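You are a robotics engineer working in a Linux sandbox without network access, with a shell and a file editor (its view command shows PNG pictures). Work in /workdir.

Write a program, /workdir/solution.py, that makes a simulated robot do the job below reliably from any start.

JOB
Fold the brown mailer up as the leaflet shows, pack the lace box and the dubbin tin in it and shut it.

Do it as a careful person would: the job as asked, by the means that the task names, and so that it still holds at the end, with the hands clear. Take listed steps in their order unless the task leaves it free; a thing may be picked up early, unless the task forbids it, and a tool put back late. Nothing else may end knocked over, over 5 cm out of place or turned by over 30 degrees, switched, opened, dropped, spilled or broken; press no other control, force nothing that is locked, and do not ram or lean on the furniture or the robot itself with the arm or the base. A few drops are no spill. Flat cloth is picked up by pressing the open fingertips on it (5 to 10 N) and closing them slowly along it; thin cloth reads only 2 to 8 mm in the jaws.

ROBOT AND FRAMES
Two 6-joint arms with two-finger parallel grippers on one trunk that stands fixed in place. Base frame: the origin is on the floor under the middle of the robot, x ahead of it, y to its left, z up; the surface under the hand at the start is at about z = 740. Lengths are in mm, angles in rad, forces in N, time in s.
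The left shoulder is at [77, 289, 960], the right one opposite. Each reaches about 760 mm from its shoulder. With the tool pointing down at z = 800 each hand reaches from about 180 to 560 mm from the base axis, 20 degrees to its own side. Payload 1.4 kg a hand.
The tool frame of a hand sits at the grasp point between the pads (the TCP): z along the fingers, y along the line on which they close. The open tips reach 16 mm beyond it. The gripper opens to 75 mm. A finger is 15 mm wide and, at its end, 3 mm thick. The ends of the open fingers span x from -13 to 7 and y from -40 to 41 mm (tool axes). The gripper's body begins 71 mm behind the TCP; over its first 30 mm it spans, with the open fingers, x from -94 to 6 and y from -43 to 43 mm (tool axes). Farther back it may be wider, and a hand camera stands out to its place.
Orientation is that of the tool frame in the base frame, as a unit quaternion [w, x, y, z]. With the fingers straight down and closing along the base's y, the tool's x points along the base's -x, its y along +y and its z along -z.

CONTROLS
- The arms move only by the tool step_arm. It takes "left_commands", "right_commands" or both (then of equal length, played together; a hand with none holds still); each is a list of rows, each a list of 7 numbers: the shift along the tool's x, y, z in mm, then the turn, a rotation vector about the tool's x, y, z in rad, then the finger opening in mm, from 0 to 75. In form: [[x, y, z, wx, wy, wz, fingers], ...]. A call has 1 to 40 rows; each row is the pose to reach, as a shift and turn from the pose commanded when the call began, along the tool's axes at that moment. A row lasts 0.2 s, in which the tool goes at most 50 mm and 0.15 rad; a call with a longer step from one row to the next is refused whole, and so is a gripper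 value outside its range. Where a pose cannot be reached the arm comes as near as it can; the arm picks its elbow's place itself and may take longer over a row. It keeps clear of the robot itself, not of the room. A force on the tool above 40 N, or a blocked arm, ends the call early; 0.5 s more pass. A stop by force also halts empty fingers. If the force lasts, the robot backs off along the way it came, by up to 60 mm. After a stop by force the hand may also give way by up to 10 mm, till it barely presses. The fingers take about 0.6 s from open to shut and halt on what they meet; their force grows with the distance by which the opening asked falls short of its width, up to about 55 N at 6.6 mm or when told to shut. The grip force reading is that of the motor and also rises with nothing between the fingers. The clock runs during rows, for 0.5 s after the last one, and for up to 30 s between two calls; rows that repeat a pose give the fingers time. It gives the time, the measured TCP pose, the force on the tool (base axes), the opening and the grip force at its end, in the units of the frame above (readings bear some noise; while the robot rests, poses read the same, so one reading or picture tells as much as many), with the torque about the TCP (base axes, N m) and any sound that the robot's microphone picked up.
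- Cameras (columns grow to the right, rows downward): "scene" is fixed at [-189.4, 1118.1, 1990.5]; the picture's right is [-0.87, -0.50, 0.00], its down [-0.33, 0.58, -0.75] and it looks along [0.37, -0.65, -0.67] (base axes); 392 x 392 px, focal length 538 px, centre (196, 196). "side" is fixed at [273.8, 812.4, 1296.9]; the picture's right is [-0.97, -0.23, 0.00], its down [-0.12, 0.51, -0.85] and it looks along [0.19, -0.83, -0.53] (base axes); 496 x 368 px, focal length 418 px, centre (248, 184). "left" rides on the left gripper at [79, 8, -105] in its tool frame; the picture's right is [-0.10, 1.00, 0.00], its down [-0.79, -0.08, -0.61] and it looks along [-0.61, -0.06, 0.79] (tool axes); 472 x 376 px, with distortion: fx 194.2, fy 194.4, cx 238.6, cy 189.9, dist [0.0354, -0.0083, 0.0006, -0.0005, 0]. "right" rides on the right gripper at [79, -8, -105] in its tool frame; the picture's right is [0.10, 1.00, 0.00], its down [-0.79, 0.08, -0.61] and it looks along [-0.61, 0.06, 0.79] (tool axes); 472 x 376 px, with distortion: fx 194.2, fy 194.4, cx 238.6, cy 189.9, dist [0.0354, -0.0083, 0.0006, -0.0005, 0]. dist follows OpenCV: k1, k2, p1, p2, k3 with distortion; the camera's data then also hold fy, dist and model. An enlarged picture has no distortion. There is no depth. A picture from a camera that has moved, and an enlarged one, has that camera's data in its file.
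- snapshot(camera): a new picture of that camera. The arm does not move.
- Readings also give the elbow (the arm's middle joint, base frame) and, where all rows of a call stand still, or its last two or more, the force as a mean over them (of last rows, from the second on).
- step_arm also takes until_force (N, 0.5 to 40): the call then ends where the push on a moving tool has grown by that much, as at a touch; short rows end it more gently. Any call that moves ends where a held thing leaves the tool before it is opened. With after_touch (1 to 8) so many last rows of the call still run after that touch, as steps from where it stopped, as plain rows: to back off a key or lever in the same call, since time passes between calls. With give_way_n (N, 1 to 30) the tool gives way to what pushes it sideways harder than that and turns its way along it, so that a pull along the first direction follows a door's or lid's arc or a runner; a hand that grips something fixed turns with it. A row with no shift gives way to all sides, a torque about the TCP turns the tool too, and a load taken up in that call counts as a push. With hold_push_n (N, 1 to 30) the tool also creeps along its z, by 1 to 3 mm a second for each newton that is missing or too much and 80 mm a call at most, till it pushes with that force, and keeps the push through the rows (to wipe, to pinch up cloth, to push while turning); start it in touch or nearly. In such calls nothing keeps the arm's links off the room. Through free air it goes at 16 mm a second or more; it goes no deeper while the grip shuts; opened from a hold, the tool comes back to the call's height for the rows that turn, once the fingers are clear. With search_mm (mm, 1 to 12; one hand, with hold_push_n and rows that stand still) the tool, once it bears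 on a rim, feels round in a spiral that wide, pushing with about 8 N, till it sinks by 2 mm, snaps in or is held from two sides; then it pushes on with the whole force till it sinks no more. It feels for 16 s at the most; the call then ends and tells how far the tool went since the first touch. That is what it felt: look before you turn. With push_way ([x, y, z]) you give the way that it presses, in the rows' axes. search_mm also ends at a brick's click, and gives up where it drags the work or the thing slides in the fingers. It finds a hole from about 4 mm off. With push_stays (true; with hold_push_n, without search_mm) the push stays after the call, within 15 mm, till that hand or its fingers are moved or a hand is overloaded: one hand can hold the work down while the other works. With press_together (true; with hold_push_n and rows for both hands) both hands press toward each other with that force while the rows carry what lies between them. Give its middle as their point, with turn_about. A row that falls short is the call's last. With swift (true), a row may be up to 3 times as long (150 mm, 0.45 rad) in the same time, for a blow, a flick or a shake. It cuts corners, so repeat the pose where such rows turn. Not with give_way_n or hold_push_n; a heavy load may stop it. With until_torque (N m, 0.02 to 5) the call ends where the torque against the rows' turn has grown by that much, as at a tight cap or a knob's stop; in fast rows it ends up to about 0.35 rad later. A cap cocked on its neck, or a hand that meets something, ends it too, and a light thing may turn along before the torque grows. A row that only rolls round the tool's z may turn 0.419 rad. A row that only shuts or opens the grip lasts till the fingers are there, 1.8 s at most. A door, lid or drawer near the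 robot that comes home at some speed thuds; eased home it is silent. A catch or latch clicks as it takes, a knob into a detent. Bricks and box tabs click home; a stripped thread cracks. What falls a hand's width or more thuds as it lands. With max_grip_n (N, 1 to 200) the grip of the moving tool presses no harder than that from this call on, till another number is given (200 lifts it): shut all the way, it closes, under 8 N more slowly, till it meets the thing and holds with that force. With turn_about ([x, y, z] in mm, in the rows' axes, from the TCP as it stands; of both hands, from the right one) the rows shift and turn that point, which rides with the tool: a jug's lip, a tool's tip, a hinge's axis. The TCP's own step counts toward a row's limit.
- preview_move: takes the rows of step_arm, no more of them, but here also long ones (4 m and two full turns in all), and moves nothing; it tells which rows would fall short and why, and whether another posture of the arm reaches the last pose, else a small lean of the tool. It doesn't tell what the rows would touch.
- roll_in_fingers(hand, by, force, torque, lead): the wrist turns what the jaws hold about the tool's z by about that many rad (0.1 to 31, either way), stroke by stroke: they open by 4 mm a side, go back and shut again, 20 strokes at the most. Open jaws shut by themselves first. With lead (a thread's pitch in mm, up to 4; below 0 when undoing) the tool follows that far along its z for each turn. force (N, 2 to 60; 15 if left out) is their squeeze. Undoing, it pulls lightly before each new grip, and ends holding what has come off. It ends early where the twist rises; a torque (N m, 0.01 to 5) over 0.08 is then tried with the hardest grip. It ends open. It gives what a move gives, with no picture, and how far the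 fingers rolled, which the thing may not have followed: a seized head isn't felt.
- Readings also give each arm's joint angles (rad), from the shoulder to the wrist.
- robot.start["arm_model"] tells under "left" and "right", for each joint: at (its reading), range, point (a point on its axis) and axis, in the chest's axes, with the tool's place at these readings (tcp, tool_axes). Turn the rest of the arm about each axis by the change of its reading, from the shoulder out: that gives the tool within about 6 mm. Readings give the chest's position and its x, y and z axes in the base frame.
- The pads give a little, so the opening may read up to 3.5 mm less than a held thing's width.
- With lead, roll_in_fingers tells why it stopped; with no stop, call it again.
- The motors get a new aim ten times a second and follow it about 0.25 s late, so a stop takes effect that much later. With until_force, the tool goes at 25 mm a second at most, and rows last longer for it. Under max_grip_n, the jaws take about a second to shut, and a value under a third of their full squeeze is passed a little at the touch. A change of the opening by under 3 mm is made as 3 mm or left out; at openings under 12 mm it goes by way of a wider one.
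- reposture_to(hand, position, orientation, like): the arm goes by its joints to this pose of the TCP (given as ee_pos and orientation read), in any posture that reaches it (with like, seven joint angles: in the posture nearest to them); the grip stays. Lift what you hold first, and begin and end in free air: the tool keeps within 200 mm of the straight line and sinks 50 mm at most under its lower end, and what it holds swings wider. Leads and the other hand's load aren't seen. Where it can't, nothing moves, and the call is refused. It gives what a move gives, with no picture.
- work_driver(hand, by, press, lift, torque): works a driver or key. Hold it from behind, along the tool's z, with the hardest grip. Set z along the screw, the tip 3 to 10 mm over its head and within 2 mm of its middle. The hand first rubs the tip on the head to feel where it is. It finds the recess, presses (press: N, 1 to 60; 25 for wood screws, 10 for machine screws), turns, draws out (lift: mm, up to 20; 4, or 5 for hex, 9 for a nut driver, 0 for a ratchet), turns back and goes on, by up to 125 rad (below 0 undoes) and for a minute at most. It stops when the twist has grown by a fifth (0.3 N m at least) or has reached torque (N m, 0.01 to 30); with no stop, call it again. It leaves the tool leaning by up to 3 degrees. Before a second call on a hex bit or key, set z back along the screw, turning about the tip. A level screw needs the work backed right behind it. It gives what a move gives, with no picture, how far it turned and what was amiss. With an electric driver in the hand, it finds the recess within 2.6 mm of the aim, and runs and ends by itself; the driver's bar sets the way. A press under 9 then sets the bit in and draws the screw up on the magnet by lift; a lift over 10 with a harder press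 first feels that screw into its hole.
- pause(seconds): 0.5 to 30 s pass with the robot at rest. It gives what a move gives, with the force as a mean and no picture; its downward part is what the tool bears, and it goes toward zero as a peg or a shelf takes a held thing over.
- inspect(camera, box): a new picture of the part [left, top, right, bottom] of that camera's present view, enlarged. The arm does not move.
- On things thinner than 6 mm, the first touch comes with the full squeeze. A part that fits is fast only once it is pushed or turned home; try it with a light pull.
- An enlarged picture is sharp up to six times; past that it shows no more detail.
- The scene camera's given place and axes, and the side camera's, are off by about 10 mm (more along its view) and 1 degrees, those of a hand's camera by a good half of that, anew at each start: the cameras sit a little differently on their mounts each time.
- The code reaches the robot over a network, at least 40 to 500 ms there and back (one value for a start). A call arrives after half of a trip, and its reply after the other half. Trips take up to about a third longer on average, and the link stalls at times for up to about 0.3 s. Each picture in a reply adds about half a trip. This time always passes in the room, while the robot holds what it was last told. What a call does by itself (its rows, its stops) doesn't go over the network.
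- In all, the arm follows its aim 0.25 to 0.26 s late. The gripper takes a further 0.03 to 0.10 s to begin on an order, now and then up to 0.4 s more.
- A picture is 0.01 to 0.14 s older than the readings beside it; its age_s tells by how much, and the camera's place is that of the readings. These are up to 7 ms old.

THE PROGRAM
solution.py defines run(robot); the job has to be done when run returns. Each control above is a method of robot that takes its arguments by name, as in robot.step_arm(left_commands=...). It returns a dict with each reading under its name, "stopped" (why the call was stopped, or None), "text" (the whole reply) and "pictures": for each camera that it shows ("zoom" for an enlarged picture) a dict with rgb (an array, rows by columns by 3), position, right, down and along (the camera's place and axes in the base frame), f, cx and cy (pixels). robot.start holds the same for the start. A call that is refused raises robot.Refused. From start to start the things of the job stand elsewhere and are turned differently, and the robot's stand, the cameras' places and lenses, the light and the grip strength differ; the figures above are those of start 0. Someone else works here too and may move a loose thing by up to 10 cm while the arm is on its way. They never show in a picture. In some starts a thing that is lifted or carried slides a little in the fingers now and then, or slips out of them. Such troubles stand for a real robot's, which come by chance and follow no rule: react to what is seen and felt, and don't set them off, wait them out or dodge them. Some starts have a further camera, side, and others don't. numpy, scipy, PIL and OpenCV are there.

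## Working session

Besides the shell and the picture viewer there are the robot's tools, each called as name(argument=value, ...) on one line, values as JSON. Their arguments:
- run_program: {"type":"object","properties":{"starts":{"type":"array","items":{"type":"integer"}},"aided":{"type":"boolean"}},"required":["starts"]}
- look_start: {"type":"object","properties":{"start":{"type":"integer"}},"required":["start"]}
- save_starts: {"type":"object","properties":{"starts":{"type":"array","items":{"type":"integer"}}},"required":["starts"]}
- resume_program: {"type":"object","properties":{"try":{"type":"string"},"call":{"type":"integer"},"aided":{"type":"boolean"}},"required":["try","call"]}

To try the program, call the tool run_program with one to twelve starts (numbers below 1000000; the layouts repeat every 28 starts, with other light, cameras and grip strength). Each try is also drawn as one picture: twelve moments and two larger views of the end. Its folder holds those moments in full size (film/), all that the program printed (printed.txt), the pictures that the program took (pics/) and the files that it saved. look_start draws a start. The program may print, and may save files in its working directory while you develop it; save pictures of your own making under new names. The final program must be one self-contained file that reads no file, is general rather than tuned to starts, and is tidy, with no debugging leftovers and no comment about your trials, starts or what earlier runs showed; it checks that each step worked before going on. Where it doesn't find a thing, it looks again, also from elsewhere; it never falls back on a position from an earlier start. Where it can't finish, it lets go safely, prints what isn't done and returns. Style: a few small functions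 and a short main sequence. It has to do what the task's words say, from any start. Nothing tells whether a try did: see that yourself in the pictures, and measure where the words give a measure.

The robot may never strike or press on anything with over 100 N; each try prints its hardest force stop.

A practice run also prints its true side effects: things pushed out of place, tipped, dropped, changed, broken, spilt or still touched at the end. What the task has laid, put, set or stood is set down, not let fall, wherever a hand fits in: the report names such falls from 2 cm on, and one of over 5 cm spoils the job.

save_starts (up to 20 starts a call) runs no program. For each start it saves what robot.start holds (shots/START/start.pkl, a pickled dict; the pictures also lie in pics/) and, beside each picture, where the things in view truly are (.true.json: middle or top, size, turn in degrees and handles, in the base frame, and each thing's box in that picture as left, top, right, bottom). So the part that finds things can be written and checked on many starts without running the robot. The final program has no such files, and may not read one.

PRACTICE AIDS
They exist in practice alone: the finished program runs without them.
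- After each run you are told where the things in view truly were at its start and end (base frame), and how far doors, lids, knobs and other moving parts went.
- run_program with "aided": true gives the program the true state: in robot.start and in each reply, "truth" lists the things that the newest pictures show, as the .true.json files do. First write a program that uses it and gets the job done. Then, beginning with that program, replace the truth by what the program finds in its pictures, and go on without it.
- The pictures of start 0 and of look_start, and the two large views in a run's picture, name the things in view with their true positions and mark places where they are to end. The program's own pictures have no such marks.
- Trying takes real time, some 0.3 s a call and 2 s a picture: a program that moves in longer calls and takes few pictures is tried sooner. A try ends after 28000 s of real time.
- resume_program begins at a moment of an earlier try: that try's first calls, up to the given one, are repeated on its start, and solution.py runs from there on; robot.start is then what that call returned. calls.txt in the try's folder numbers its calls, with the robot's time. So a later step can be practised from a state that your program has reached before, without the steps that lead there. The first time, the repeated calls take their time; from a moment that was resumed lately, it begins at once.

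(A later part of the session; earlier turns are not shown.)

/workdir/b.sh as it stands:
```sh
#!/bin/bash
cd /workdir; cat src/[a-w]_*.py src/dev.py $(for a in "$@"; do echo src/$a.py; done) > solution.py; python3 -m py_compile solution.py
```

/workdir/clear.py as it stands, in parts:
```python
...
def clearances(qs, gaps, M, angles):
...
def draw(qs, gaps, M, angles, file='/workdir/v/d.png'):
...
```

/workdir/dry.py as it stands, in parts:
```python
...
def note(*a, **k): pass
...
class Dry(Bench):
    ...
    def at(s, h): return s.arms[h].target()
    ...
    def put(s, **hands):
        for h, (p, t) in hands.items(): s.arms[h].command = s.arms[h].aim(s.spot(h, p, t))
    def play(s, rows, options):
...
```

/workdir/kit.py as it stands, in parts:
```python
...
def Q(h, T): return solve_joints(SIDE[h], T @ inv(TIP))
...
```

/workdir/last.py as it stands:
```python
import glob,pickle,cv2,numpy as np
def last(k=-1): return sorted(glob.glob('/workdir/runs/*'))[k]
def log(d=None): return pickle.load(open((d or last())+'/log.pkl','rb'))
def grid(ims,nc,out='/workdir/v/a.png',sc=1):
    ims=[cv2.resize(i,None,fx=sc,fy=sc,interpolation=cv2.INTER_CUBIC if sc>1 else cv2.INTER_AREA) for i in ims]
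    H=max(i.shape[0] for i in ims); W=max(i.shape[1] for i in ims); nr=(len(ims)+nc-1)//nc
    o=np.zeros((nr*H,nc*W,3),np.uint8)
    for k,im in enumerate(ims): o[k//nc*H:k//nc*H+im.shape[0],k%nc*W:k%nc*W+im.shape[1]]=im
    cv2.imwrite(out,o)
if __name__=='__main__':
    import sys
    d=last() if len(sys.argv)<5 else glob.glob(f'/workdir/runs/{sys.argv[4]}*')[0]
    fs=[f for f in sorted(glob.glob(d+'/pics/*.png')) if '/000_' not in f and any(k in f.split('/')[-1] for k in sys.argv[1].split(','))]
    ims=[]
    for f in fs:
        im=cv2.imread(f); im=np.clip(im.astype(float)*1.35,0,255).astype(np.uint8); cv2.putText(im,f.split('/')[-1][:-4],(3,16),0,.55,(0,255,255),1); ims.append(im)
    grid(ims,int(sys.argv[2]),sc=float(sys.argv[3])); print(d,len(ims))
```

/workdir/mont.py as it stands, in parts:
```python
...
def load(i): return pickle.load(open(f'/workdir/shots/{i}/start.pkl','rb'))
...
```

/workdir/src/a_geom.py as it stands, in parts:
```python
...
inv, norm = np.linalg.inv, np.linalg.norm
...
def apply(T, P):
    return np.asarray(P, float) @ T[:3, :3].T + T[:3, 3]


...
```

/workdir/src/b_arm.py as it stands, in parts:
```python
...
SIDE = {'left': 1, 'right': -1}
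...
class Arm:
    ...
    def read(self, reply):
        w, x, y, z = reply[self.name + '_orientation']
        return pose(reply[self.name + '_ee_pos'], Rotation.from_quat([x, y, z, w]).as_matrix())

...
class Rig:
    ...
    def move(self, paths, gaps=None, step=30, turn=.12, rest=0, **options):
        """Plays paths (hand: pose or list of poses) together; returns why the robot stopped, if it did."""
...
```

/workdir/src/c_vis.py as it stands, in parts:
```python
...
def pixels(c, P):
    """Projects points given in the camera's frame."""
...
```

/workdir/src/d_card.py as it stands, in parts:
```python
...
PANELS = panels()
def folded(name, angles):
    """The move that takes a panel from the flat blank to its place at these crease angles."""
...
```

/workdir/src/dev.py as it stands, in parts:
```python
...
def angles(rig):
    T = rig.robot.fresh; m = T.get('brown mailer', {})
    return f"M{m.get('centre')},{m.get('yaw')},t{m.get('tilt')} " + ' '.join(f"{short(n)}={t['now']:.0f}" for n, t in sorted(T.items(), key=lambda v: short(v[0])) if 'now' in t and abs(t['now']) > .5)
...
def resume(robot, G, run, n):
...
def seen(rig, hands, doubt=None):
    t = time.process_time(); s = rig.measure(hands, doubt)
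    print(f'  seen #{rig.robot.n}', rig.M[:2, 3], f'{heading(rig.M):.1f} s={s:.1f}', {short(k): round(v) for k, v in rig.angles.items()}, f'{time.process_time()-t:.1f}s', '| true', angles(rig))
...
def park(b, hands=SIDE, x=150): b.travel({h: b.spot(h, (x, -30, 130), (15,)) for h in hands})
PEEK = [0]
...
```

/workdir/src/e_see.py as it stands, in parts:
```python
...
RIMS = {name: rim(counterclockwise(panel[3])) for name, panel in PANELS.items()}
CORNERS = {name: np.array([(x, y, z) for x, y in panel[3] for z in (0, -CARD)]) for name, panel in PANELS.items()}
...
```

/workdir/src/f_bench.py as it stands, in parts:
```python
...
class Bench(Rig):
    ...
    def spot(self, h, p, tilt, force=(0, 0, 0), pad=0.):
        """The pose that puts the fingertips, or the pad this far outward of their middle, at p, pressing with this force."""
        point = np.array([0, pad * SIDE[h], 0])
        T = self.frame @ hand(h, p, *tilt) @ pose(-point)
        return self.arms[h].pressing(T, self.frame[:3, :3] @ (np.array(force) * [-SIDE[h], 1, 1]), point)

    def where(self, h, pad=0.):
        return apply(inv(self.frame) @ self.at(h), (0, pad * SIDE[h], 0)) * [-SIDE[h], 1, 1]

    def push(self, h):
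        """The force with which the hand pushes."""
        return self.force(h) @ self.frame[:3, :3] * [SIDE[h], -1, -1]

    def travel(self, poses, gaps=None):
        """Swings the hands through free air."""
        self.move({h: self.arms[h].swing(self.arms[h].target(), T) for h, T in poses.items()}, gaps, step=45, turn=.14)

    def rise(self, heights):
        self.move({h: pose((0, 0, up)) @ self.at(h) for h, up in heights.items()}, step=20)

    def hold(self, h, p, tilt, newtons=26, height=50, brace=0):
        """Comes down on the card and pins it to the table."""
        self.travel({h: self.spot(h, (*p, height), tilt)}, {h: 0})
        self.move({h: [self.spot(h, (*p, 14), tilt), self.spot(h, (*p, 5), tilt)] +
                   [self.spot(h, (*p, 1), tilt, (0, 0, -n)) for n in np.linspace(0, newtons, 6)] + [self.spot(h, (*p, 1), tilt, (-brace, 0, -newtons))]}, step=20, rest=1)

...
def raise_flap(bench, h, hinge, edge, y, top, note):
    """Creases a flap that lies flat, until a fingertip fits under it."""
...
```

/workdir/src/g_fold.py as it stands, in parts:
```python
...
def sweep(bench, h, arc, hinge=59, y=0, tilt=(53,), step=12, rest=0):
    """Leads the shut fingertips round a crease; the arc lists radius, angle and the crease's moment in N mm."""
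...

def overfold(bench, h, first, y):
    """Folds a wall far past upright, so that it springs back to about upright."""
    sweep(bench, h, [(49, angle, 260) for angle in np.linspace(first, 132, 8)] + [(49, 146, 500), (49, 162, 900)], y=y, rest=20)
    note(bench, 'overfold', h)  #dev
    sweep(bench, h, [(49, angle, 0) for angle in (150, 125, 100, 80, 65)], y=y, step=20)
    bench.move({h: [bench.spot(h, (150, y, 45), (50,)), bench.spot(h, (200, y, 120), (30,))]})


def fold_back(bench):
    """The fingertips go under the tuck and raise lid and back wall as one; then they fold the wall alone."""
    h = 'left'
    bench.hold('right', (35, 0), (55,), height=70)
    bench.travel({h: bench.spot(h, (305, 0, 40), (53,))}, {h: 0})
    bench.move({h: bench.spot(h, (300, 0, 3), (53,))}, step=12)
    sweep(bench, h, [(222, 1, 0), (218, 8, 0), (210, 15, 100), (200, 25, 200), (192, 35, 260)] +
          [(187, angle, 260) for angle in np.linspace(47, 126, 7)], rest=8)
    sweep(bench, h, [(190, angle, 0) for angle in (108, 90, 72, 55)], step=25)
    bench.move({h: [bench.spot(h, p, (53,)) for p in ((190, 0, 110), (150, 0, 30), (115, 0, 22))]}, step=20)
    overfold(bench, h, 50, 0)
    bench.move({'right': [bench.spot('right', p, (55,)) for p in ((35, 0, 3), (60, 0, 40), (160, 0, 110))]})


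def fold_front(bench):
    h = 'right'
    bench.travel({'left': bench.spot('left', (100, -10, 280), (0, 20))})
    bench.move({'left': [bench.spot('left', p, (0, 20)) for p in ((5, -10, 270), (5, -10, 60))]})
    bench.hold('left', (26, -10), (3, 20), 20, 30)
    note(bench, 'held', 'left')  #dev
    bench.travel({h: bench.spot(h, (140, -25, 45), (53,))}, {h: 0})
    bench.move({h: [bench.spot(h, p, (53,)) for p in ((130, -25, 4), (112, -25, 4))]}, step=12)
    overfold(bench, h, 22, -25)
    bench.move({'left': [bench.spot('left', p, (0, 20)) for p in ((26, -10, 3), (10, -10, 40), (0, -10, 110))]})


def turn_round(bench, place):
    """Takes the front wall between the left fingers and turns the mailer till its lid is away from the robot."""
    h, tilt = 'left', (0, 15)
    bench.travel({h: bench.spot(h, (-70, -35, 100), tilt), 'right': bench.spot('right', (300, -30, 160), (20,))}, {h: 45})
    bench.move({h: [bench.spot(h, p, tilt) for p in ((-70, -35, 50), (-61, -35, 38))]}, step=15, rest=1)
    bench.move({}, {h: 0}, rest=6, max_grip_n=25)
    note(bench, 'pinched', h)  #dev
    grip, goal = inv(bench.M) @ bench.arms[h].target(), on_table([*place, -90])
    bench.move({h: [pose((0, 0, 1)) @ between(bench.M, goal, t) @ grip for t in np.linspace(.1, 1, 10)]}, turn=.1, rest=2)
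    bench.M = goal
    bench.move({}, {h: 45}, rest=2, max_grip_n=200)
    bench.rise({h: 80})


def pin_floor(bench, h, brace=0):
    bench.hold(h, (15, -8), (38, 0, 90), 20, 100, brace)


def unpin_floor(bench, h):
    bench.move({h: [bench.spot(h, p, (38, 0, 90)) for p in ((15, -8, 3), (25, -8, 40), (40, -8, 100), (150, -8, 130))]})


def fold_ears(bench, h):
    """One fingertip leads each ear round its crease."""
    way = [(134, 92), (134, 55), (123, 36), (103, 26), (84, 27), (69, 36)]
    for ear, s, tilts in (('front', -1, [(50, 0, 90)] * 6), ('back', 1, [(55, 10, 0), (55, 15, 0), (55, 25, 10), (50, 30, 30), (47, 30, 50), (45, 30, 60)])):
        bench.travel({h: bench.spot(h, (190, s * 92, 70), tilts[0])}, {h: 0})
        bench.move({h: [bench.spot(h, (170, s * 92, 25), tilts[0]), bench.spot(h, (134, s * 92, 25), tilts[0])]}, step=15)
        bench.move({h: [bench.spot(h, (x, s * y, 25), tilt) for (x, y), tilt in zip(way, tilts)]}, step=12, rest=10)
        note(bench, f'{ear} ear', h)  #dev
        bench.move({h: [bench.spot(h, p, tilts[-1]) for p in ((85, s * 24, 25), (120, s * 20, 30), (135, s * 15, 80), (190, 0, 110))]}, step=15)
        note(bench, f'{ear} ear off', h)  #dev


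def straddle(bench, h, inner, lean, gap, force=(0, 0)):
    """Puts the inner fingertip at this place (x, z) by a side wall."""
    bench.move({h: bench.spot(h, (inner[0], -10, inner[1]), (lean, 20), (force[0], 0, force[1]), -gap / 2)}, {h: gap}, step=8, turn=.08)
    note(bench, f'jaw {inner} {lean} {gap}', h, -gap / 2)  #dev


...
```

```bash
cd /workdir; python3 - <<'E'
import re
s=open('src/g_fold.py').read()
a=s.index('def fold_front'); b=s.index('def turn_round')
s=s[:a]+'''def fold_front(bench):
    """The left hand comes over the lid and pins the floor; the right folds the front wall."""
    h, tilt = 'right', (0, 32)
    bench.travel({'left': bench.spot('left', (170, -20, 262), tilt), h: bench.spot(h, (220, -25, 110), (45,))})
    bench.move({'left': [bench.spot('left', p, tilt) for p in ((-35, -20, 262), (-35, -10, 60), (0, -10, 35))]})
    bench.hold('left', (24, -10), tilt, 20, 30)
    note(bench, 'held', 'left')  #dev
    bench.travel({h: bench.spot(h, (140, -25, 45), (53,))}, {h: 0})
    bench.move({h: [bench.spot(h, p, (53,)) for p in ((130, -25, 4), (112, -25, 4))]}, step=12)
    overfold(bench, h, 22, -25)
    bench.move({'left': [bench.spot('left', p, tilt) for p in ((24, -10, 3), (0, -10, 40), (-30, -20, 110))]})


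'''+s[b:]
open('src/g_fold.py','w').write(s)
E
cat > t.py <<'E'
exec(open('/workdir/dry.py').read())
for soft in (0,1):
    b = Dry(A,soft); b.put(left=((200, 0, 120), (30,)), right=((160, 0, 110), (55,)))
    b.sets = [dict(back=a, tuck=t, front=20) for a, t in ((78, 15), (92, 25))]
    fold_front(b)
    b.sets = [dict(back=a, tuck=t, front=88) for a, t in ((78, 15), (92, 25))]
    turn_round(b, (400, 0))
    b.travel({h: b.spot(h, (200, -30, 130), (15,)) for h in SIDE})
    pin_floor(b, L)
    fold_ears(b, R)
    print()
E
time python3 t.py
```

```text
fold_front:41 n16 m0.19 lwrist-tuck=-1@14s1 lfinger-lid=-1@15s1 lfinger-tuck=-1@10s1 lbody-tuck=-1@15s1 lfinger-back=7@15s1
fold_front:42 n2 m1.09 lbody-tuck=-1@1s1 lwrist-tuck=-1@0s1 lbody-lid=-1@0s1 lwrist-lid=-1@1s1 lfinger-lid=5@1s1
fold_front:42 n10 m1.10 lbody-tuck=-1@2s1 lbody-lid=-1@2s1 lwrist-tuck=-1@2s1 lwrist-lid=-1@0s1 lbody-left wing=5@2s1
fold_front:45 n6 m0.61 rfinger-front=3@5s0
overfold:17 n39 m0.61 rfinger-front=2@0s0 Lfinger-Rfinger=3@18s0 Lbody-Rfinger=9@16s0 Lbody-Rbody=11@18s0
overfold:19 n7 m0.62 Lfinger-Rfinger=4@0s0 Lbody-Rfinger=8@0s0
fold_front:47 n6 m0.82 lwrist-tuck=-1@1s1 lbody-lid=-1@0s1 lbody-tuck=-1@1s1 lwrist-lid=-1@1s1 lwrist-left wing=6@0s1
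turn_round:55 n7 m0.64 lfinger-front=-1@0s0
turn_round:58 n22 m0.70 lfinger-lid=-1@18s0 lbody-tuck=-1@17s0 lbody-lid=-1@14s1 lcam-left wing=-1@8s0 lwrist-tuck=-1@15s1
<module>:8 n20 m0.39 lbody-tuck=-1@5s1 lfinger-tuck=-1@6s1
pin_floor:65 n22 m0.60 lbody-tuck=-1@17s1 lfinger-tuck=-1@12s1 lfinger-lid=9@13s1 lbody-lid=12@17s1
pin_floor:65 n14 m0.99 lwrist-tuck=-1@1s1 lbody-tuck=-1@0s1 lwrist-lid=-1@6s1 lwrist-left wing=4@6s1 lbody-front=9@6s0
fold_ears:78 n23 m0.54 rfinger-right front ear=-1@4s0 rfinger-front=9@12s0
fold_ears:80 n14 m0.48 rfinger-right front ear=9@0s0
fold_ears:77 n7 m0.58 rfinger-right back ear=12@6s0
fold_ears:78 n28 m0.61 rbody-right wing=-1@15s1 rfinger-right back ear=-1@3s0 rfinger-right wing=-1@16s1 rfinger-lid=-0@17s1 rbody-lid=6@17s1
fold_ears:80 n14 m0.55 rbody-right wing=-1@0s1 rfinger-right wing=4@0s1 rfinger-lid=9@0s1


real	0m22.767s
user	0m21.507s
sys	0m0.174s
```

```bash
cd /workdir; cat > t.py <<'E'
exec(open('/workdir/dry.py').read())
an=dict(back=92,tuck=25,front=20)
for n in ('back','lid','tuck'): print(n, apply(folded(n,an), CORNERS[n][::2]))
b = Dry(A); b.put(left=((-35, -15, 150), (0,32)), right=((220, -25, 110), (45,)))
print(b.at(L))
draw({h:Q(h,b.at(h))[0] for h in SIDE},{h:0 for h in SIDE},A,an)
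E
python3 t.py
```

```text
back [[ 95.   57.5  -1.6]
 [ 95.   55.3  61.4]
 [-95.   55.3  61.4]
 [-95.   57.5  -1.6]]
lid [[ 87.5  55.3  61.4]
 [ 87.5  51.3 175.7]
 [-87.5  51.3 175.7]
 [-87.5  55.3  61.4]]
tuck [[ 82.   51.5 175.1]
 [ 82.   33.9 209.5]
 [ 76.   27.6 222. ]
 [ 63.   25.5 226. ]
 [-63.   25.5 226. ]
 [-76.   27.6 222. ]
 [-82.   33.9 209.5]
 [-82.   51.5 175.1]]
[[ -0.8  -0.    0.5 354.9]
 [  0.    1.    0.  -74.9]
 [ -0.5   0.   -0.8 893. ]
 [  0.    0.    0.    1. ]]
```

View /workdir/v/d.png

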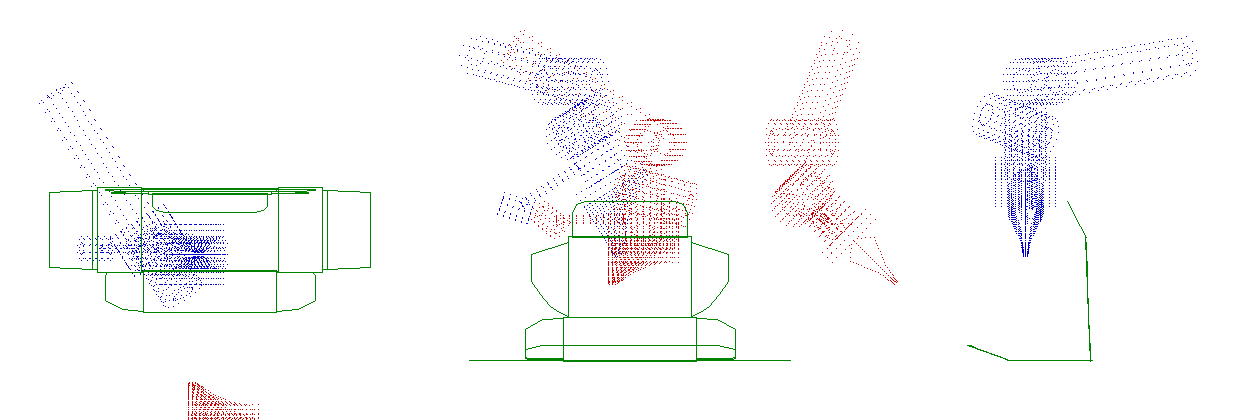

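```bash
cd /workdir; cat > t.py <<'E'
exec(open('/workdir/dry.py').read())
an=dict(back=92,tuck=25,front=20)
b = Dry(A)
for p in ((-35, -15, 150),(-35,-10,60),(0,-10,35)):
    b.put(left=(p, (0,32)), right=((220, -25, 110), (45,)))
    d=clearances({h:Q(h,b.at(h))[0] for h in SIDE},{h:0 for h in SIDE},A,an); print(sorted((round(v),k) for k,v in d.items())[:5])
print(b.arms[L].gap)
E
python3 t.py
```

```text
Traceback (most recent call last):
  File "/workdir/t.py", line 6, in <module>
    d=clearances({h:Q(h,b.at(h))[0] for h in SIDE},{h:0 for h in SIDE},A,an); print(sorted((round(v),k) for k,v in d.items())[:5])
                                                                                    ~~~~~~^^^^^^^^^^^^^^^^^^^^^^^^^^^^^^^^^^^
  File "/workdir/t.py", line 6, in <genexpr>
    d=clearances({h:Q(h,b.at(h))[0] for h in SIDE},{h:0 for h in SIDE},A,an); print(sorted((round(v),k) for k,v in d.items())[:5])
                                                                                            ~~~~~^^^
OverflowError: cannot convert float infinity to integer
```

```bash
cd /workdir; sed -i 's/s.arms\[h\].command = s.arms\[h\].aim(s.spot(h, p, t))/s.arms[h].command = s.arms[h].aim(s.spot(h, p, t)); s.arms[h].gap = 0/' dry.py
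cat > t.py <<'E'
exec(open('/workdir/dry.py').read())
for soft in (0,1):
    b = Dry(A,soft); b.put(left=((200, 0, 120), (30,)), right=((160, 0, 110), (55,)))
    b.sets = [dict(back=a, tuck=t, front=20) for a, t in ((78, 15), (92, 25))]
    fold_front(b)
    b.sets = [dict(back=a, tuck=t, front=88) for a, t in ((78, 15), (92, 25))]
    turn_round(b, (400, 0))
    b.travel({h: b.spot(h, (200, -30, 130), (15,)) for h in SIDE})
    pin_floor(b, L)
    fold_ears(b, R)
    print()
E
time python3 t.py
```

```text
fold_front:41 n16 m0.19 lwrist-tuck=-1@14s1 lbody-tuck=-1@15s1 lbody-lid=8@15s1
fold_front:42 n2 m1.09 lbody-tuck=-1@1s1 lwrist-tuck=-1@0s1 lbody-lid=-1@0s1 lwrist-lid=-1@1s1 lfinger-lid=5@1s1
fold_front:42 n10 m1.10 lbody-tuck=-1@2s1 lbody-lid=-1@2s1 lwrist-tuck=-1@2s1 lwrist-lid=-1@0s1 lbody-left wing=5@2s1
fold_front:45 n6 m0.61 rfinger-front=3@5s0
overfold:17 n39 m0.61 rfinger-front=2@0s0 Lfinger-Rfinger=3@18s0 Lbody-Rfinger=9@16s0 Lbody-Rbody=11@18s0
overfold:19 n7 m0.62 Lfinger-Rfinger=4@0s0 Lbody-Rfinger=8@0s0
fold_front:47 n6 m0.82 lwrist-tuck=-1@1s1 lbody-lid=-1@0s1 lbody-tuck=-1@1s1 lwrist-lid=-1@1s1 lwrist-left wing=6@0s1
turn_round:55 n7 m0.64 lfinger-front=-1@0s0
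turn_round:58 n22 m0.70 lfinger-lid=-1@18s0 lbody-tuck=-1@17s0 lbody-lid=-1@14s1 lcam-left wing=-1@8s0 lwrist-tuck=-1@15s1
<module>:8 n20 m0.39 lbody-tuck=-1@5s1 lfinger-tuck=-1@6s1
pin_floor:65 n22 m0.60 lbody-tuck=-1@17s1 lfinger-tuck=-1@12s1 lfinger-lid=9@13s1 lbody-lid=12@17s1
pin_floor:65 n14 m0.99 lwrist-tuck=-1@1s1 lbody-tuck=-1@0s1 lwrist-lid=-1@6s1 lwrist-left wing=4@6s1 lbody-front=9@6s0
fold_ears:78 n23 m0.54 rfinger-right front ear=-1@4s0 rfinger-front=9@12s0
fold_ears:80 n14 m0.48 rfinger-right front ear=9@0s0
fold_ears:77 n7 m0.58 rfinger-right back ear=12@6s0
fold_ears:78 n28 m0.61 rbody-right wing=-1@15s1 rfinger-right back ear=-1@3s0 rfinger-right wing=-1@16s1 rfinger-lid=-0@17s1 rbody-lid=6@17s1
fold_ears:80 n14 m0.55 rbody-right wing=-1@0s1 rfinger-right wing=4@0s1 rfinger-lid=9@0s1


real	0m21.263s
user	0m21.007s
sys	0m0.074s
```

```bash
cd /workdir; python3 - <<'E'
s=open('src/g_fold.py').read()
a=s.index('def overfold'); b=s.index('def turn_round')
s=s[:a]+'''def overfold(bench, h, first, y):
    """Folds a wall far past upright, so that it springs back to about upright."""
    sweep(bench, h, [(49, angle, 260) for angle in np.linspace(first, 132, 8)] + [(49, 146, 500), (49, 159, 800)], y=y, rest=25)
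    note(bench, 'overfold', h)  #dev
    sweep(bench, h, [(49, angle, 0) for angle in (150, 125, 100, 80, 65)], y=y, step=20)
    bench.move({h: [bench.spot(h, (170, y, 35), (50,)), bench.spot(h, (230, y, 60), (40,)), bench.spot(h, (240, y, 120), (30,))]})


def fold_back(bench):
    """The fingertips go under the tuck and raise lid and back wall as one; then they fold the wall alone,
    while the holding hand turns the lid back and out of the way."""
    h, tilt = 'left', (14,)
    bench.hold('right', (28, 0), tilt, 20, 70)
    bench.travel({h: bench.spot(h, (305, 0, 40), (53,))}, {h: 0})
    bench.move({h: bench.spot(h, (300, 0, 3), (53,))}, step=12)
    sweep(bench, h, [(222, 1, 0), (218, 8, 0), (210, 15, 100), (200, 25, 200), (192, 35, 260)] +
          [(187, angle, 260) for angle in np.linspace(47, 108, 6)], rest=12)
    note(bench, 'pass 1', h)  #dev
    sweep(bench, h, [(190, angle, 0) for angle in (90, 72, 55, 40)], step=25)
    bench.move({h: [bench.spot(h, p, (53,)) for p in ((220, 0, 90), (170, 0, 20), (115, 0, 16))]}, step=20)
    note(bench, 'under', h)  #dev
    overfold(bench, h, 40, 0)
    bench.move({'right': [bench.spot('right', p, tilt) for p in ((28, 0, 3), (35, 0, 50), (160, 0, 110))]})


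def fold_front(bench):
    """The left hand comes over the lid and pins the floor; the right folds the front wall."""
    h, tilt = 'right', (3, 20)
    bench.travel({'left': bench.spot('left', (240, -20, 250), (0, 30)), h: bench.spot(h, (220, -25, 110), (45,))})
    bench.move({'left': [bench.spot('left', (10, -20, 250), (0, 30)), bench.spot('left', (10, -10, 60), tilt)]})
    bench.hold('left', (26, -10), tilt, 20, 30)
    note(bench, 'held', 'left')  #dev
    bench.travel({h: bench.spot(h, (140, -25, 45), (53,))}, {h: 0})
    bench.move({h: [bench.spot(h, p, (53,)) for p in ((130, -25, 4), (112, -25, 4))]}, step=12)
    overfold(bench, h, 22, -25)
    bench.move({'left': [bench.spot('left', p, tilt) for p in ((26, -10, 3), (10, -10, 40), (0, -10, 110))]})


'''+s[b:]
s=s.replace("way = [(134, 92), (134, 55), (123, 36), (103, 26), (84, 27), (69, 36)]","way = [(124, 112), (136, 80), (134, 55), (123, 36), (103, 26), (84, 27), (73, 33)]")
s=s.replace("(('front', -1, [(50, 0, 90)] * 6), ('back', 1, [(55, 10, 0), (55, 15, 0),","(('front', -1, [(50, 0, 90)] * 7), ('back', 1, [(55, 0, 0), (55, 10, 0), (55, 15, 0),")
s=s.replace("bench.spot(h, (190, s * 92, 70), tilts[0])","bench.spot(h, (200, s * 112, 70), tilts[0])").replace("[bench.spot(h, (170, s * 92, 25), tilts[0]), bench.spot(h, (134, s * 92, 25), tilts[0])]","[bench.spot(h, (175, s * 114, 25), tilts[0]), bench.spot(h, (124, s * 114, 25), tilts[0])]")
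open('src/g_fold.py','w').write(s)
E
cat > t.py <<'E'
exec(open('/workdir/dry.py').read())
for soft in (0,1):
    b = Dry(A,soft); b.put(left=((300, 0, 120), (30,)), right=((160, 0, 110), (25,)))
    b.sets = [dict(front=20)]
    fold_back(b)
    b.sets = [dict(back=a, lid=l, tuck=t, front=20) for a, l, t in ((76, -35, 5), (90, -20, 25))]
    fold_front(b)
    b.sets = [dict(back=a, lid=l, tuck=t, front=88) for a, l, t in ((76, -35, 5), (90, -20, 25))]
    turn_round(b, (400, 0))
    b.travel({h: b.spot(h, (200, -30, 130), (15,)) for h in SIDE})
    pin_floor(b, L)
    fold_ears(b, R)
    print()
E
time python3 t.py
```

```text
fold_front:45 n2 m1.00 lbody-lid=0@1s1 lwrist-tuck=9@1s1
fold_front:45 n10 m1.11 lbody-lid=-1@2s1 lwrist-tuck=2@2s1 lfinger-back=4@2s1 lfinger-lid=4@2s1 lcam-left wing=10@2s1
fold_front:48 n6 m0.61 rfinger-front=3@5s0
overfold:17 n40 m0.61 rfinger-front=2@0s0 Lfinger-Rfinger=7@17s0
overfold:17 n3 m0.67 Lfinger-Rfinger=7@0s0
overfold:19 n7 m0.62 Lfinger-Rfinger=8@0s0
fold_front:50 n6 m0.74 lbody-lid=-1@0s1 lwrist-tuck=3@0s1 lfinger-lid=5@0s1 lfinger-back=5@0s1 lcam-left wing=10@0s1
turn_round:58 n7 m0.64 lfinger-front=-1@0s0
turn_round:61 n22 m0.70 lfinger-lid=-1@18s1 lbody-lid=-1@14s1 lcam-tuck=-1@17s0 lwrist-tuck=-1@18s1 lcam-left wing=-1@10s1
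pin_floor:68 n14 m0.99 lbody-front=9@6s0
fold_ears:81 n25 m0.45 rfinger-right front ear=-1@6s0
fold_ears:83 n14 m0.48 rfinger-right front ear=11@0s0
fold_ears:81 n30 m0.54 rfinger-right back ear=-1@6s0


real	0m25.330s
user	0m24.606s
sys	0m0.138s
```

```bash
cd /workdir; python3 - <<'E'
s=open('src/g_fold.py').read()
s=s.replace("h, tilt = 'right', (3, 20)","h, tilt = 'right', (0, 20)")
a=s.index('def straddle')
s=s[:a]+'''def straddle(bench, h, stages):
    """Leads the inner fingertip through places (x, z, lean, gap) by a side wall, making up for the arm's softness."""
    lag = np.zeros(3)
    for x, z, lean, gap in stages:
        goal = np.array([x, -10, z])
        for _ in range(3):
            bench.move({h: bench.spot(h, goal + lag, (lean, 20), pad=-gap / 2)}, {h: gap}, step=8, turn=.08)
            miss = goal - bench.where(h, -bench.reply[h + '_finger_gap'] / 2)
            if norm(miss[::2]) < 2 or norm(bench.push(h)) > 12:
                break
            lag = np.clip(lag + .8 * miss, -10, 10)
        note(bench, f'jaw {x} {z} {lean} {gap} lag{lag}', h, -gap / 2)  #dev
        if norm(bench.push(h)) > 18:
            return False
    return True


def raise_side(bench, h):
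    bench.travel({h: bench.spot(h, (245, -10, 45), (50, 20))}, {h: 0})
    bench.move({h: bench.spot(h, (240, -10, 4), (50, 20))}, step=12)
    sweep(bench, h, [(108, angle, 100) for angle in (3, 12, 25, 40, 55)], 98.3, -10, (50, 20))
    bench.move({}, {h: 40}, rest=2)
    note(bench, 'swept', h)  #dev


def roll_side(bench, h):
    """Rolls the inner wall over the ears until its tabs click."""
    if straddle(bench, h, ((122, 88, 42, 40), (100, 85, 40, 40), (88, 82, 40, 40), (80, 75, 40, 40), (76, 66, 40, 40), (73, 58, 40, 40),
                           (71, 51, 37, 37), (71, 43, 28, 34), (75, 34, 15, 27), (80, 26, 4, 21), (86, 22, 0, 15))):
        bench.move({}, {h: 0}, rest=8, max_grip_n=35)
        note(bench, 'pinched', h)  #dev
        bench.move({}, {h: 30}, rest=3, max_grip_n=200)
        note(bench, 'opened', h)  #dev
    bench.rise({h: 80})
'''
open('src/g_fold.py','w').write(s)
E
cat > src/x12.py <<'E'
def main(robot, G):
    b, M = resume(robot, G, '041', 86); b.angles = {'front': 24, 'tuck': 25}; PEEK[0] = 0
    fold_back(b); note(b, 'back done', R)
    fold_front(b); note(b, 'front done', R)
    b.angles.update(front=88, back=84, lid=-27); seen(b, (L, R), {'back': 6, 'lid': 10, 'front': 6})
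    turn_round(b, (400, 0))
    park(b, x=200); seen(b, (L, R), {'back': 6, 'lid': 6, 'front': 6})
    pin_floor(b, L); note(b, 'pinned', L)
    fold_ears(b, R); unpin_floor(b, L)
    pin_floor(b, R); note(b, 'pinned', R)
    fold_ears(b, L)
    raise_flap(b, L, 165, 229, -5, 55, lambda t: 0)
    note(b, 'raised', L)
    raise_side(b, L); PEEK[0] = 130
    roll_side(b, L); note(b, 'done', L)
E
./b.sh x12
```

```text
(no output)
```

resume_program(try="041_start0", call=86, aided=true)

```text
start 0: the program ran to its end; ended at 239 s after 51 calls; force stops 1, the hardest at 40 N; side effects: mailer is still touched; picture: runs/042_start0/film.png
truly, at the start (base frame, mm): brown mailer middle [411.0, -49.0, 741.0], turned -98.0 degrees; lace box middle [647.0, -268.0, 748.0], turned -96.0 degrees; brown mailer inside top [415.0, -50.0, 743.0], turned -98.0 degrees; dubbin tin middle [428.0, 370.0, 749.0], turned 167.0 degrees; brown mailer left front ear middle [340.0, 84.0, 741.0], turned to -0.0 degrees (shut 90.0, open 0.0); brown mailer left wall top middle [435.0, 114.0, 741.0], turned to 0.0 degrees (shut 90.0, open 0.0); brown mailer left outer wall middle [430.0, 80.0, 741.0], turned to -0.0 degrees (shut 90.0, open 0.0); brown mailer left inner wall middle [440.0, 148.0, 741.0], turned to 0.0 degrees (shut 90.0, open 0.0); brown mailer front wall middle [322.0, -36.0, 741.0], turned to 0.0 degrees (shut 90.0, open 0.0); brown mailer left back ear middle [517.0, 58.0, 741.0], turned to 0.0 degrees (shut 90.0, open 0.0); brown mailer back wall middle [501.0, -62.0, 741.0], turned to -0.0 degrees (shut 90.0, open 0.0); brown mailer right front ear middle [305.0, -156.0, 741.0], turned to -0.0 degrees (shut 90.0, open 0.0); brown mailer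 right inner wall middle [382.0, -246.0, 741.0], turned to 0.0 degrees (shut 90.0, open 0.0); brown mailer left lid wing middle [605.0, 34.0, 741.0], turned to 0.0 degrees (shut 90.0, open 0.0); brown mailer right outer wall middle [392.0, -178.0, 741.0], turned to -0.0 degrees (shut 90.0, open 0.0); brown mailer right wall top middle [387.0, -212.0, 741.0], turned to 0.0 degrees (shut 90.0, open 0.0)
truly, at the end (base frame, mm): brown mailer middle [416.0, -19.0, 741.0], turned -90.0 degrees; lace box middle [647.0, -268.0, 748.0], turned -96.0 degrees; brown mailer inside top [420.0, -19.0, 743.0], turned -90.0 degrees; dubbin tin middle [428.0, 370.0, 749.0], turned 167.0 degrees; brown mailer front wall middle [347.0, -19.0, 771.0], turned to 70.4 degrees (shut 90.0, open 0.0); brown mailer back wall middle [486.0, -19.0, 771.0], turned to 69.4 degrees (shut 90.0, open 0.0); brown mailer left outer wall middle [416.0, 111.0, 742.0], turned to 0.0 degrees (shut 90.0, open 0.0); brown mailer left front ear middle [342.0, 102.0, 768.0], turned to -10.8 degrees (shut 90.0, open 0.0); brown mailer right inner wall middle [416.0, -218.0, 742.0], turned to 0.0 degrees (shut 90.0, open 0.0); brown mailer left back ear middle [491.0, 101.0, 768.0], turned to -13.8 degrees (shut 90.0, open 0.0); brown mailer right wall top middle [416.0, -184.0, 742.0], turned to -0.0 degrees (shut 90.0, open 0.0); brown mailer right front ear middle [371.0, -123.0, 778.0], turned to 71.1 degrees (shut 90.0, open 0.0); brown mailer left wall top middle [416.0, 146.0, 742.0], turned to 0.0 degrees (shut 90.0, open 0.0); brown mailer right outer wall middle [416.0, -149.0, 742.0], turned to 0.0 degrees (shut 90.0, open 0.0); brown mailer right back ear middle [492.0, -139.0, 768.0], turned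 to -13.8 degrees (shut 90.0, open 0.0); brown mailer lid middle [540.0, -19.0, 839.0], turned to -28.0 degrees (shut 90.0, open 0.0)
truly, parts that move: brown mailer left front ear turns from 90 (shut) to 0 (open) degrees: -0 at the start, -24.1 to -0 on the way, -10.8 at the end; brown mailer left wall top turns from 90 (shut) to 0 (open) degrees: 0 at the start, 0 to 0 on the way, 0 at the end; brown mailer left outer wall turns from 90 (shut) to 0 (open) degrees: -0 at the start, -0 to 0.6 on the way, 0 at the end; brown mailer left inner wall turns from 90 (shut) to 0 (open) degrees: 0 at the start, 0 to 0 on the way, 0 at the end; brown mailer front wall turns from 90 (shut) to 0 (open) degrees: 0 at the start, 0 to 144 on the way, 70.4 at the end; brown mailer left back ear turns from 90 (shut) to 0 (open) degrees: 0 at the start, -37.8 to 0.2 on the way, -13.8 at the end; brown mailer back wall turns from 90 (shut) to 0 (open) degrees: -0 at the start, -0 to 149.5 on the way, 69.4 at the end; brown mailer right front ear turns from 90 (shut) to 0 (open) degrees: -0 at the start, -24.1 to 129.9 on the way, 71.1 at the end
[-0.7 -1.1 -0.1] g0 M[372.0, -39.0, 741.0],0.0,t0 bw=47 fw=24 l=1 tf=26
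overfold #99 [16.8 -1.1 22.1] F [-11.5  -2.  -17.3] g0 M[372.0, -40.0, 741.0],0.0,t0 bw=150 fw=24 l=-54 lbe=-38 rbe=-38 tf=11
back done #103 [160.9   1.3 106.1] F [ 0.8 -0.6  0.4] g0 M[372.0, -40.0, 741.0],0.0,t0 bw=81 fw=24 l=-27 lbe=-16 rbe=-16 tf=19
held #108 [26.6 -9.5  3.1] F [ -1.4   0.9 -28.3] g0 M[372.0, -40.0, 741.0],0.0,t0 bw=81 fw=24 l=-27 lbe=-16 rbe=-16
STOP 111 stopped in row 21 (left hand): the force on the tool passed its limit at 40 N (the readings are from after the stop); the commanded pose is now the measured one
overfold #112 [ 16.5 -24.2  30.9] F [-2.8 -2.3 -3.2] g0 M[372.0, -36.0, 741.0],-1.0,t0 bw=79 fw=144 l=-27 lbe=-16 lfe=-24 low=1 rbe=-16 rfe=-24 row=1
front done #116 [238.3 -25.3 119.5] F [-0.3  0.2 -0. ] g0 M[372.0, -36.0, 741.0],-1.0,t0 bw=79 fw=76 l=-27 lbe=-16 lfe=-11 low=1 rbe=-16 rfe=-11 row=1 tf=19
  seen #118 [366.4 -30.4] 0.5 s=2.6 {'f': 77, 't': 25, 'b': 82, 'l': -34} 0.4s | true M[372.0, -36.0, 741.0],-1.0,t0 bw=79 fw=76 l=-27 lbe=-16 lfe=-11 low=1 rbe=-16 rfe=-11 row=1 tf=19
pinched #122 [-65.8 -23.5  57.8] F [ 0.7 -0.2 -4.6] g2 M[372.0, -40.0, 741.0],0.0,t0 bw=78 fw=88 l=-27 lbe=-16 lfe=-11 rbe=-16 rfe=-11
  seen #128 [413.5  -7.7] -88.9 s=0.8 {'f': 76, 't': 25, 'b': 69, 'l': -31} 0.6s | true M[416.0, -19.0, 741.0],-90.0,t0 lbe=-14 lfe=-11 rbe=-14 rfe=-11
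pinned #131 [15.1 -5.4  4.4] F [ -1.5   0.9 -10.4] g0 M[416.0, -19.0, 741.0],-90.0,t0 bw=69 fw=76 l=-28 lbe=-14 lfe=-11 rfe=-11
front ear #135 [ 76.2 -30.8  20. ] F [-1.  -1.7 -0. ] g0 M[416.0, -19.0, 741.0],-90.0,t0 bw=69 fw=70 l=-28 lbe=-14 lfe=-11 rbe=-14 rfe=130
front ear off #137 [189.3  -2.7 109.7] F [ 1.2  1.7 -0.1] g0 M[416.0, -19.0, 741.0],-90.0,t0 bw=69 fw=70 l=-28 lbe=-14 lfe=-11 rbe=-14 rfe=71
~~~~~~~~~~~~^^^^^^^^^^^^^^^^^^^^^^^^^^^^^^^^^^^^^^^^^^^^^^^^^^^^^^^^^^
  File "solution.py", line 556, in travel
    self.move({h: self.arms[h].swing(self.arms[h].target(), T) for h, T in poses.items()}, gaps, step=45, turn=.14)
    ~~~~~~~~~^^^^^^^^^^^^^^^^^^^^^^^^^^^^^^^^^^^^^^^^^^^^^^^^^^^^^^^^^^^^^^^^^^^^^^^^^^^^^^^^^^^^^^^^^^^^^^^^^^^^^^
  File "solution.py", line 213, in move
    rows[h] = [arm.aim(T) for T in path] or [arm.command]
               ~~~~~~~^^^
  File "solution.py", line 161, in aim
    raise Failed(f'the {self.name} hand cannot reach {np.round(T[:3, 3])} {np.round(q, 2)}')
<run_path>.Failed: the right hand cannot reach [ 528. -206.  817.] [-0.1  1.4  0.5  1.5  0.6 -0.3]
```

```bash
cd /workdir; head -12 runs/042_start0/printed.txt | cut -c1-200; cat > ov.py <<'E'
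"""overlay of the model on logged pictures: python3 ov.py run n1 n2 ..."""
exec(open('/workdir/kit.py').read())
import sys
from last import grid
def overlay(c, E, M, an, sc=2):
    im = cv2.resize(np.clip(c['rgb'][..., ::-1] * 1.3, 0, 255).astype(np.uint8), None, fx=sc, fy=sc, interpolation=cv2.INTER_CUBIC)
    for n in PANELS:
        P = apply(inv(E) @ M @ folded(n, an), RIMS[n][0] if len(RIMS[n][0]) else CORNERS[n]); P = P[P[:, 2] > 20]
        for u in (pixels(c, P) + .5) * sc: cv2.circle(im, (int(u[0]), int(u[1])), 1, (0, 255, 255), -1)
    return im
if __name__ == '__main__':
    d = pickle.load(open(glob.glob(f'/workdir/runs/{sys.argv[1]}*')[0] + '/log.pkl', 'rb')); ims = []
    for n in map(int, sys.argv[2:]):
        e = [e for e in d['log'] if e['n'] == n][0]; nx = [v for v in d['log'] if v['n'] > n and 'cmd' in v][0]
        ims.append(overlay(e['pic'], e['eye'], nx['M'], nx['angles']))
    grid(ims, 2, sc=.85)
E
python3 ov.py 042 127 128; python3 - <<'E'
import pickle,numpy as np
d=pickle.load(open('/workdir/runs/042_start0/log.pkl','rb'))
for e in d['log']:
    if 106<=e['n']<=119 and e['name']=='step_arm':
        r=e['r']; print(e['n'], r['left_ee_pos'], np.round(e['cmd']['left'][:3,3],1), r['left_contact_force'], '|', r['right_ee_pos'], np.round(e['cmd']['right'][:3,3],1), r['right_contact_force'])
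E
```

```text
pass 1 #93 [  5.4  -1.1 180.2] F [-0.9 -0.1 -1.1] g0 M[372.0, -39.0, 741.0],0.0,t0 bw=97 fw=24 l=10 tf=29
under #96 [113.7  -0.3  17.4] F [-0.7 -1.1 -0.1] g0 M[372.0, -39.0, 741.0],0.0,t0 bw=47 fw=24 l=1 tf=26
overfold #99 [16.8 -1.1 22.1] F [-11.5  -2.  -17.3] g0 M[372.0, -40.0, 741.0],0.0,t0 bw=150 fw=24 l=-54 lbe=-38 rbe=-38 tf=11
back done #103 [160.9   1.3 106.1] F [ 0.8 -0.6  0.4] g0 M[372.0, -40.0, 741.0],0.0,t0 bw=81 fw=24 l=-27 lbe=-16 rbe=-16 tf=19
held #108 [26.6 -9.5  3.1] F [ -1.4   0.9 -28.3] g0 M[372.0, -40.0, 741.0],0.0,t0 bw=81 fw=24 l=-27 lbe=-16 rbe=-16
STOP 111 stopped in row 21 (left hand): the force on the tool passed its limit at 40 N (the readings are from after the stop); the commanded pose is now the measured one
overfold #112 [ 16.5 -24.2  30.9] F [-2.8 -2.3 -3.2] g0 M[372.0, -36.0, 741.0],-1.0,t0 bw=79 fw=144 l=-27 lbe=-16 lfe=-24 low=1 rbe=-16 rfe=-24 row=1
front done #116 [238.3 -25.3 119.5] F [-0.3  0.2 -0. ] g0 M[372.0, -36.0, 741.0],-1.0,t0 bw=79 fw=76 l=-27 lbe=-16 lfe=-11 low=1 rbe=-16 rfe=-11 row=1 tf=19
  seen #118 [366.4 -30.4] 0.5 s=2.6 {'f': 77, 't': 25, 'b': 82, 'l': -34} 0.4s | true M[372.0, -36.0, 741.0],-1.0,t0 bw=79 fw=76 l=-27 lbe=-16 lfe=-11 low=1 rbe=-16 rfe=-11 row=1 tf=19
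pinched #122 [-65.8 -23.5  57.8] F [ 0.7 -0.2 -4.6] g2 M[372.0, -40.0, 741.0],0.0,t0 bw=78 fw=88 l=-27 lbe=-16 lfe=-11 rbe=-16 rfe=-11
  seen #128 [413.5  -7.7] -88.9 s=0.8 {'f': 76, 't': 25, 'b': 69, 'l': -31} 0.6s | true M[416.0, -19.0, 741.0],-90.0,t0 lbe=-14 lfe=-11 rbe=-14 rfe=-11
pinned #131 [15.1 -5.4  4.4] F [ -1.5   0.9 -10.4] g0 M[416.0, -19.0, 741.0],-90.0,t0 bw=69 fw=76 l=-28 lbe=-14 lfe=-11 rfe=-11
106 [353.7, -16.5, 792.4] [353.  -17.1 790.3] [0.3, 0.2, -0.1] | [346.1, -266.9, 865.9] [ 345.6 -265.9  866.1] [-1.1, -0.5, -0.5]
107 [350.1, -13.4, 758.2] [3.352e+02 1.000e-01 7.428e+02] [-0.9, 1.4, 28.3] | [346.1, -266.9, 865.9] [ 345.6 -265.9  866.1] [-0.2, -0.1, 0.9]
109 [350.1, -13.3, 758.3] [3.352e+02 1.000e-01 7.428e+02] [-2.0, -0.2, 27.8] | [348.1, -189.0, 797.2] [ 346.6 -187.9  797.5] [0.2, -1.0, -0.2]
110 [350.2, -13.3, 758.3] [3.352e+02 1.000e-01 7.428e+02] [-1.3, 0.7, 27.4] | [347.4, -161.6, 753.3] [ 346.7 -160.2  755.3] [1.1, -1.3, -1.4]
111 [353.9, -13.8, 762.9] [3.352e+02 1.000e-01 7.428e+02] [-0.7, 0.6, 7.8] | [348.3, -65.5, 779.2] [348.3 -65.5 779.2] [2.3, -2.8, 3.2]
113 [353.9, -14.0, 762.9] [3.352e+02 1.000e-01 7.428e+02] [0.0, 2.1, 10.5] | [348.5, -132.3, 787.8] [ 347.7 -132.1  792. ] [-0.8, 0.1, 0.2]
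114 [353.9, -14.0, 762.9] [3.352e+02 1.000e-01 7.428e+02] [-1.8, 0.4, 10.4] | [344.3, -281.6, 878.0] [ 345.2 -282.9  878. ] [0.3, 0.5, -1.7]
115 [357.3, -49.9, 885.7] [351.7 -42.8 870.9] [-0.1, 1.3, -0.5] | [344.5, -281.3, 878.1] [ 345.2 -282.9  878. ] [-0.2, -0.3, 0.0]
119 [328.6, -119.6, 881.2] [ 319.5 -113.9  861. ] [-0.7, 1.5, -0.3] | [334.2, -336.6, 923.0] [ 334.9 -342.3  919.5] [-0.1, 0.0, -1.2]
```

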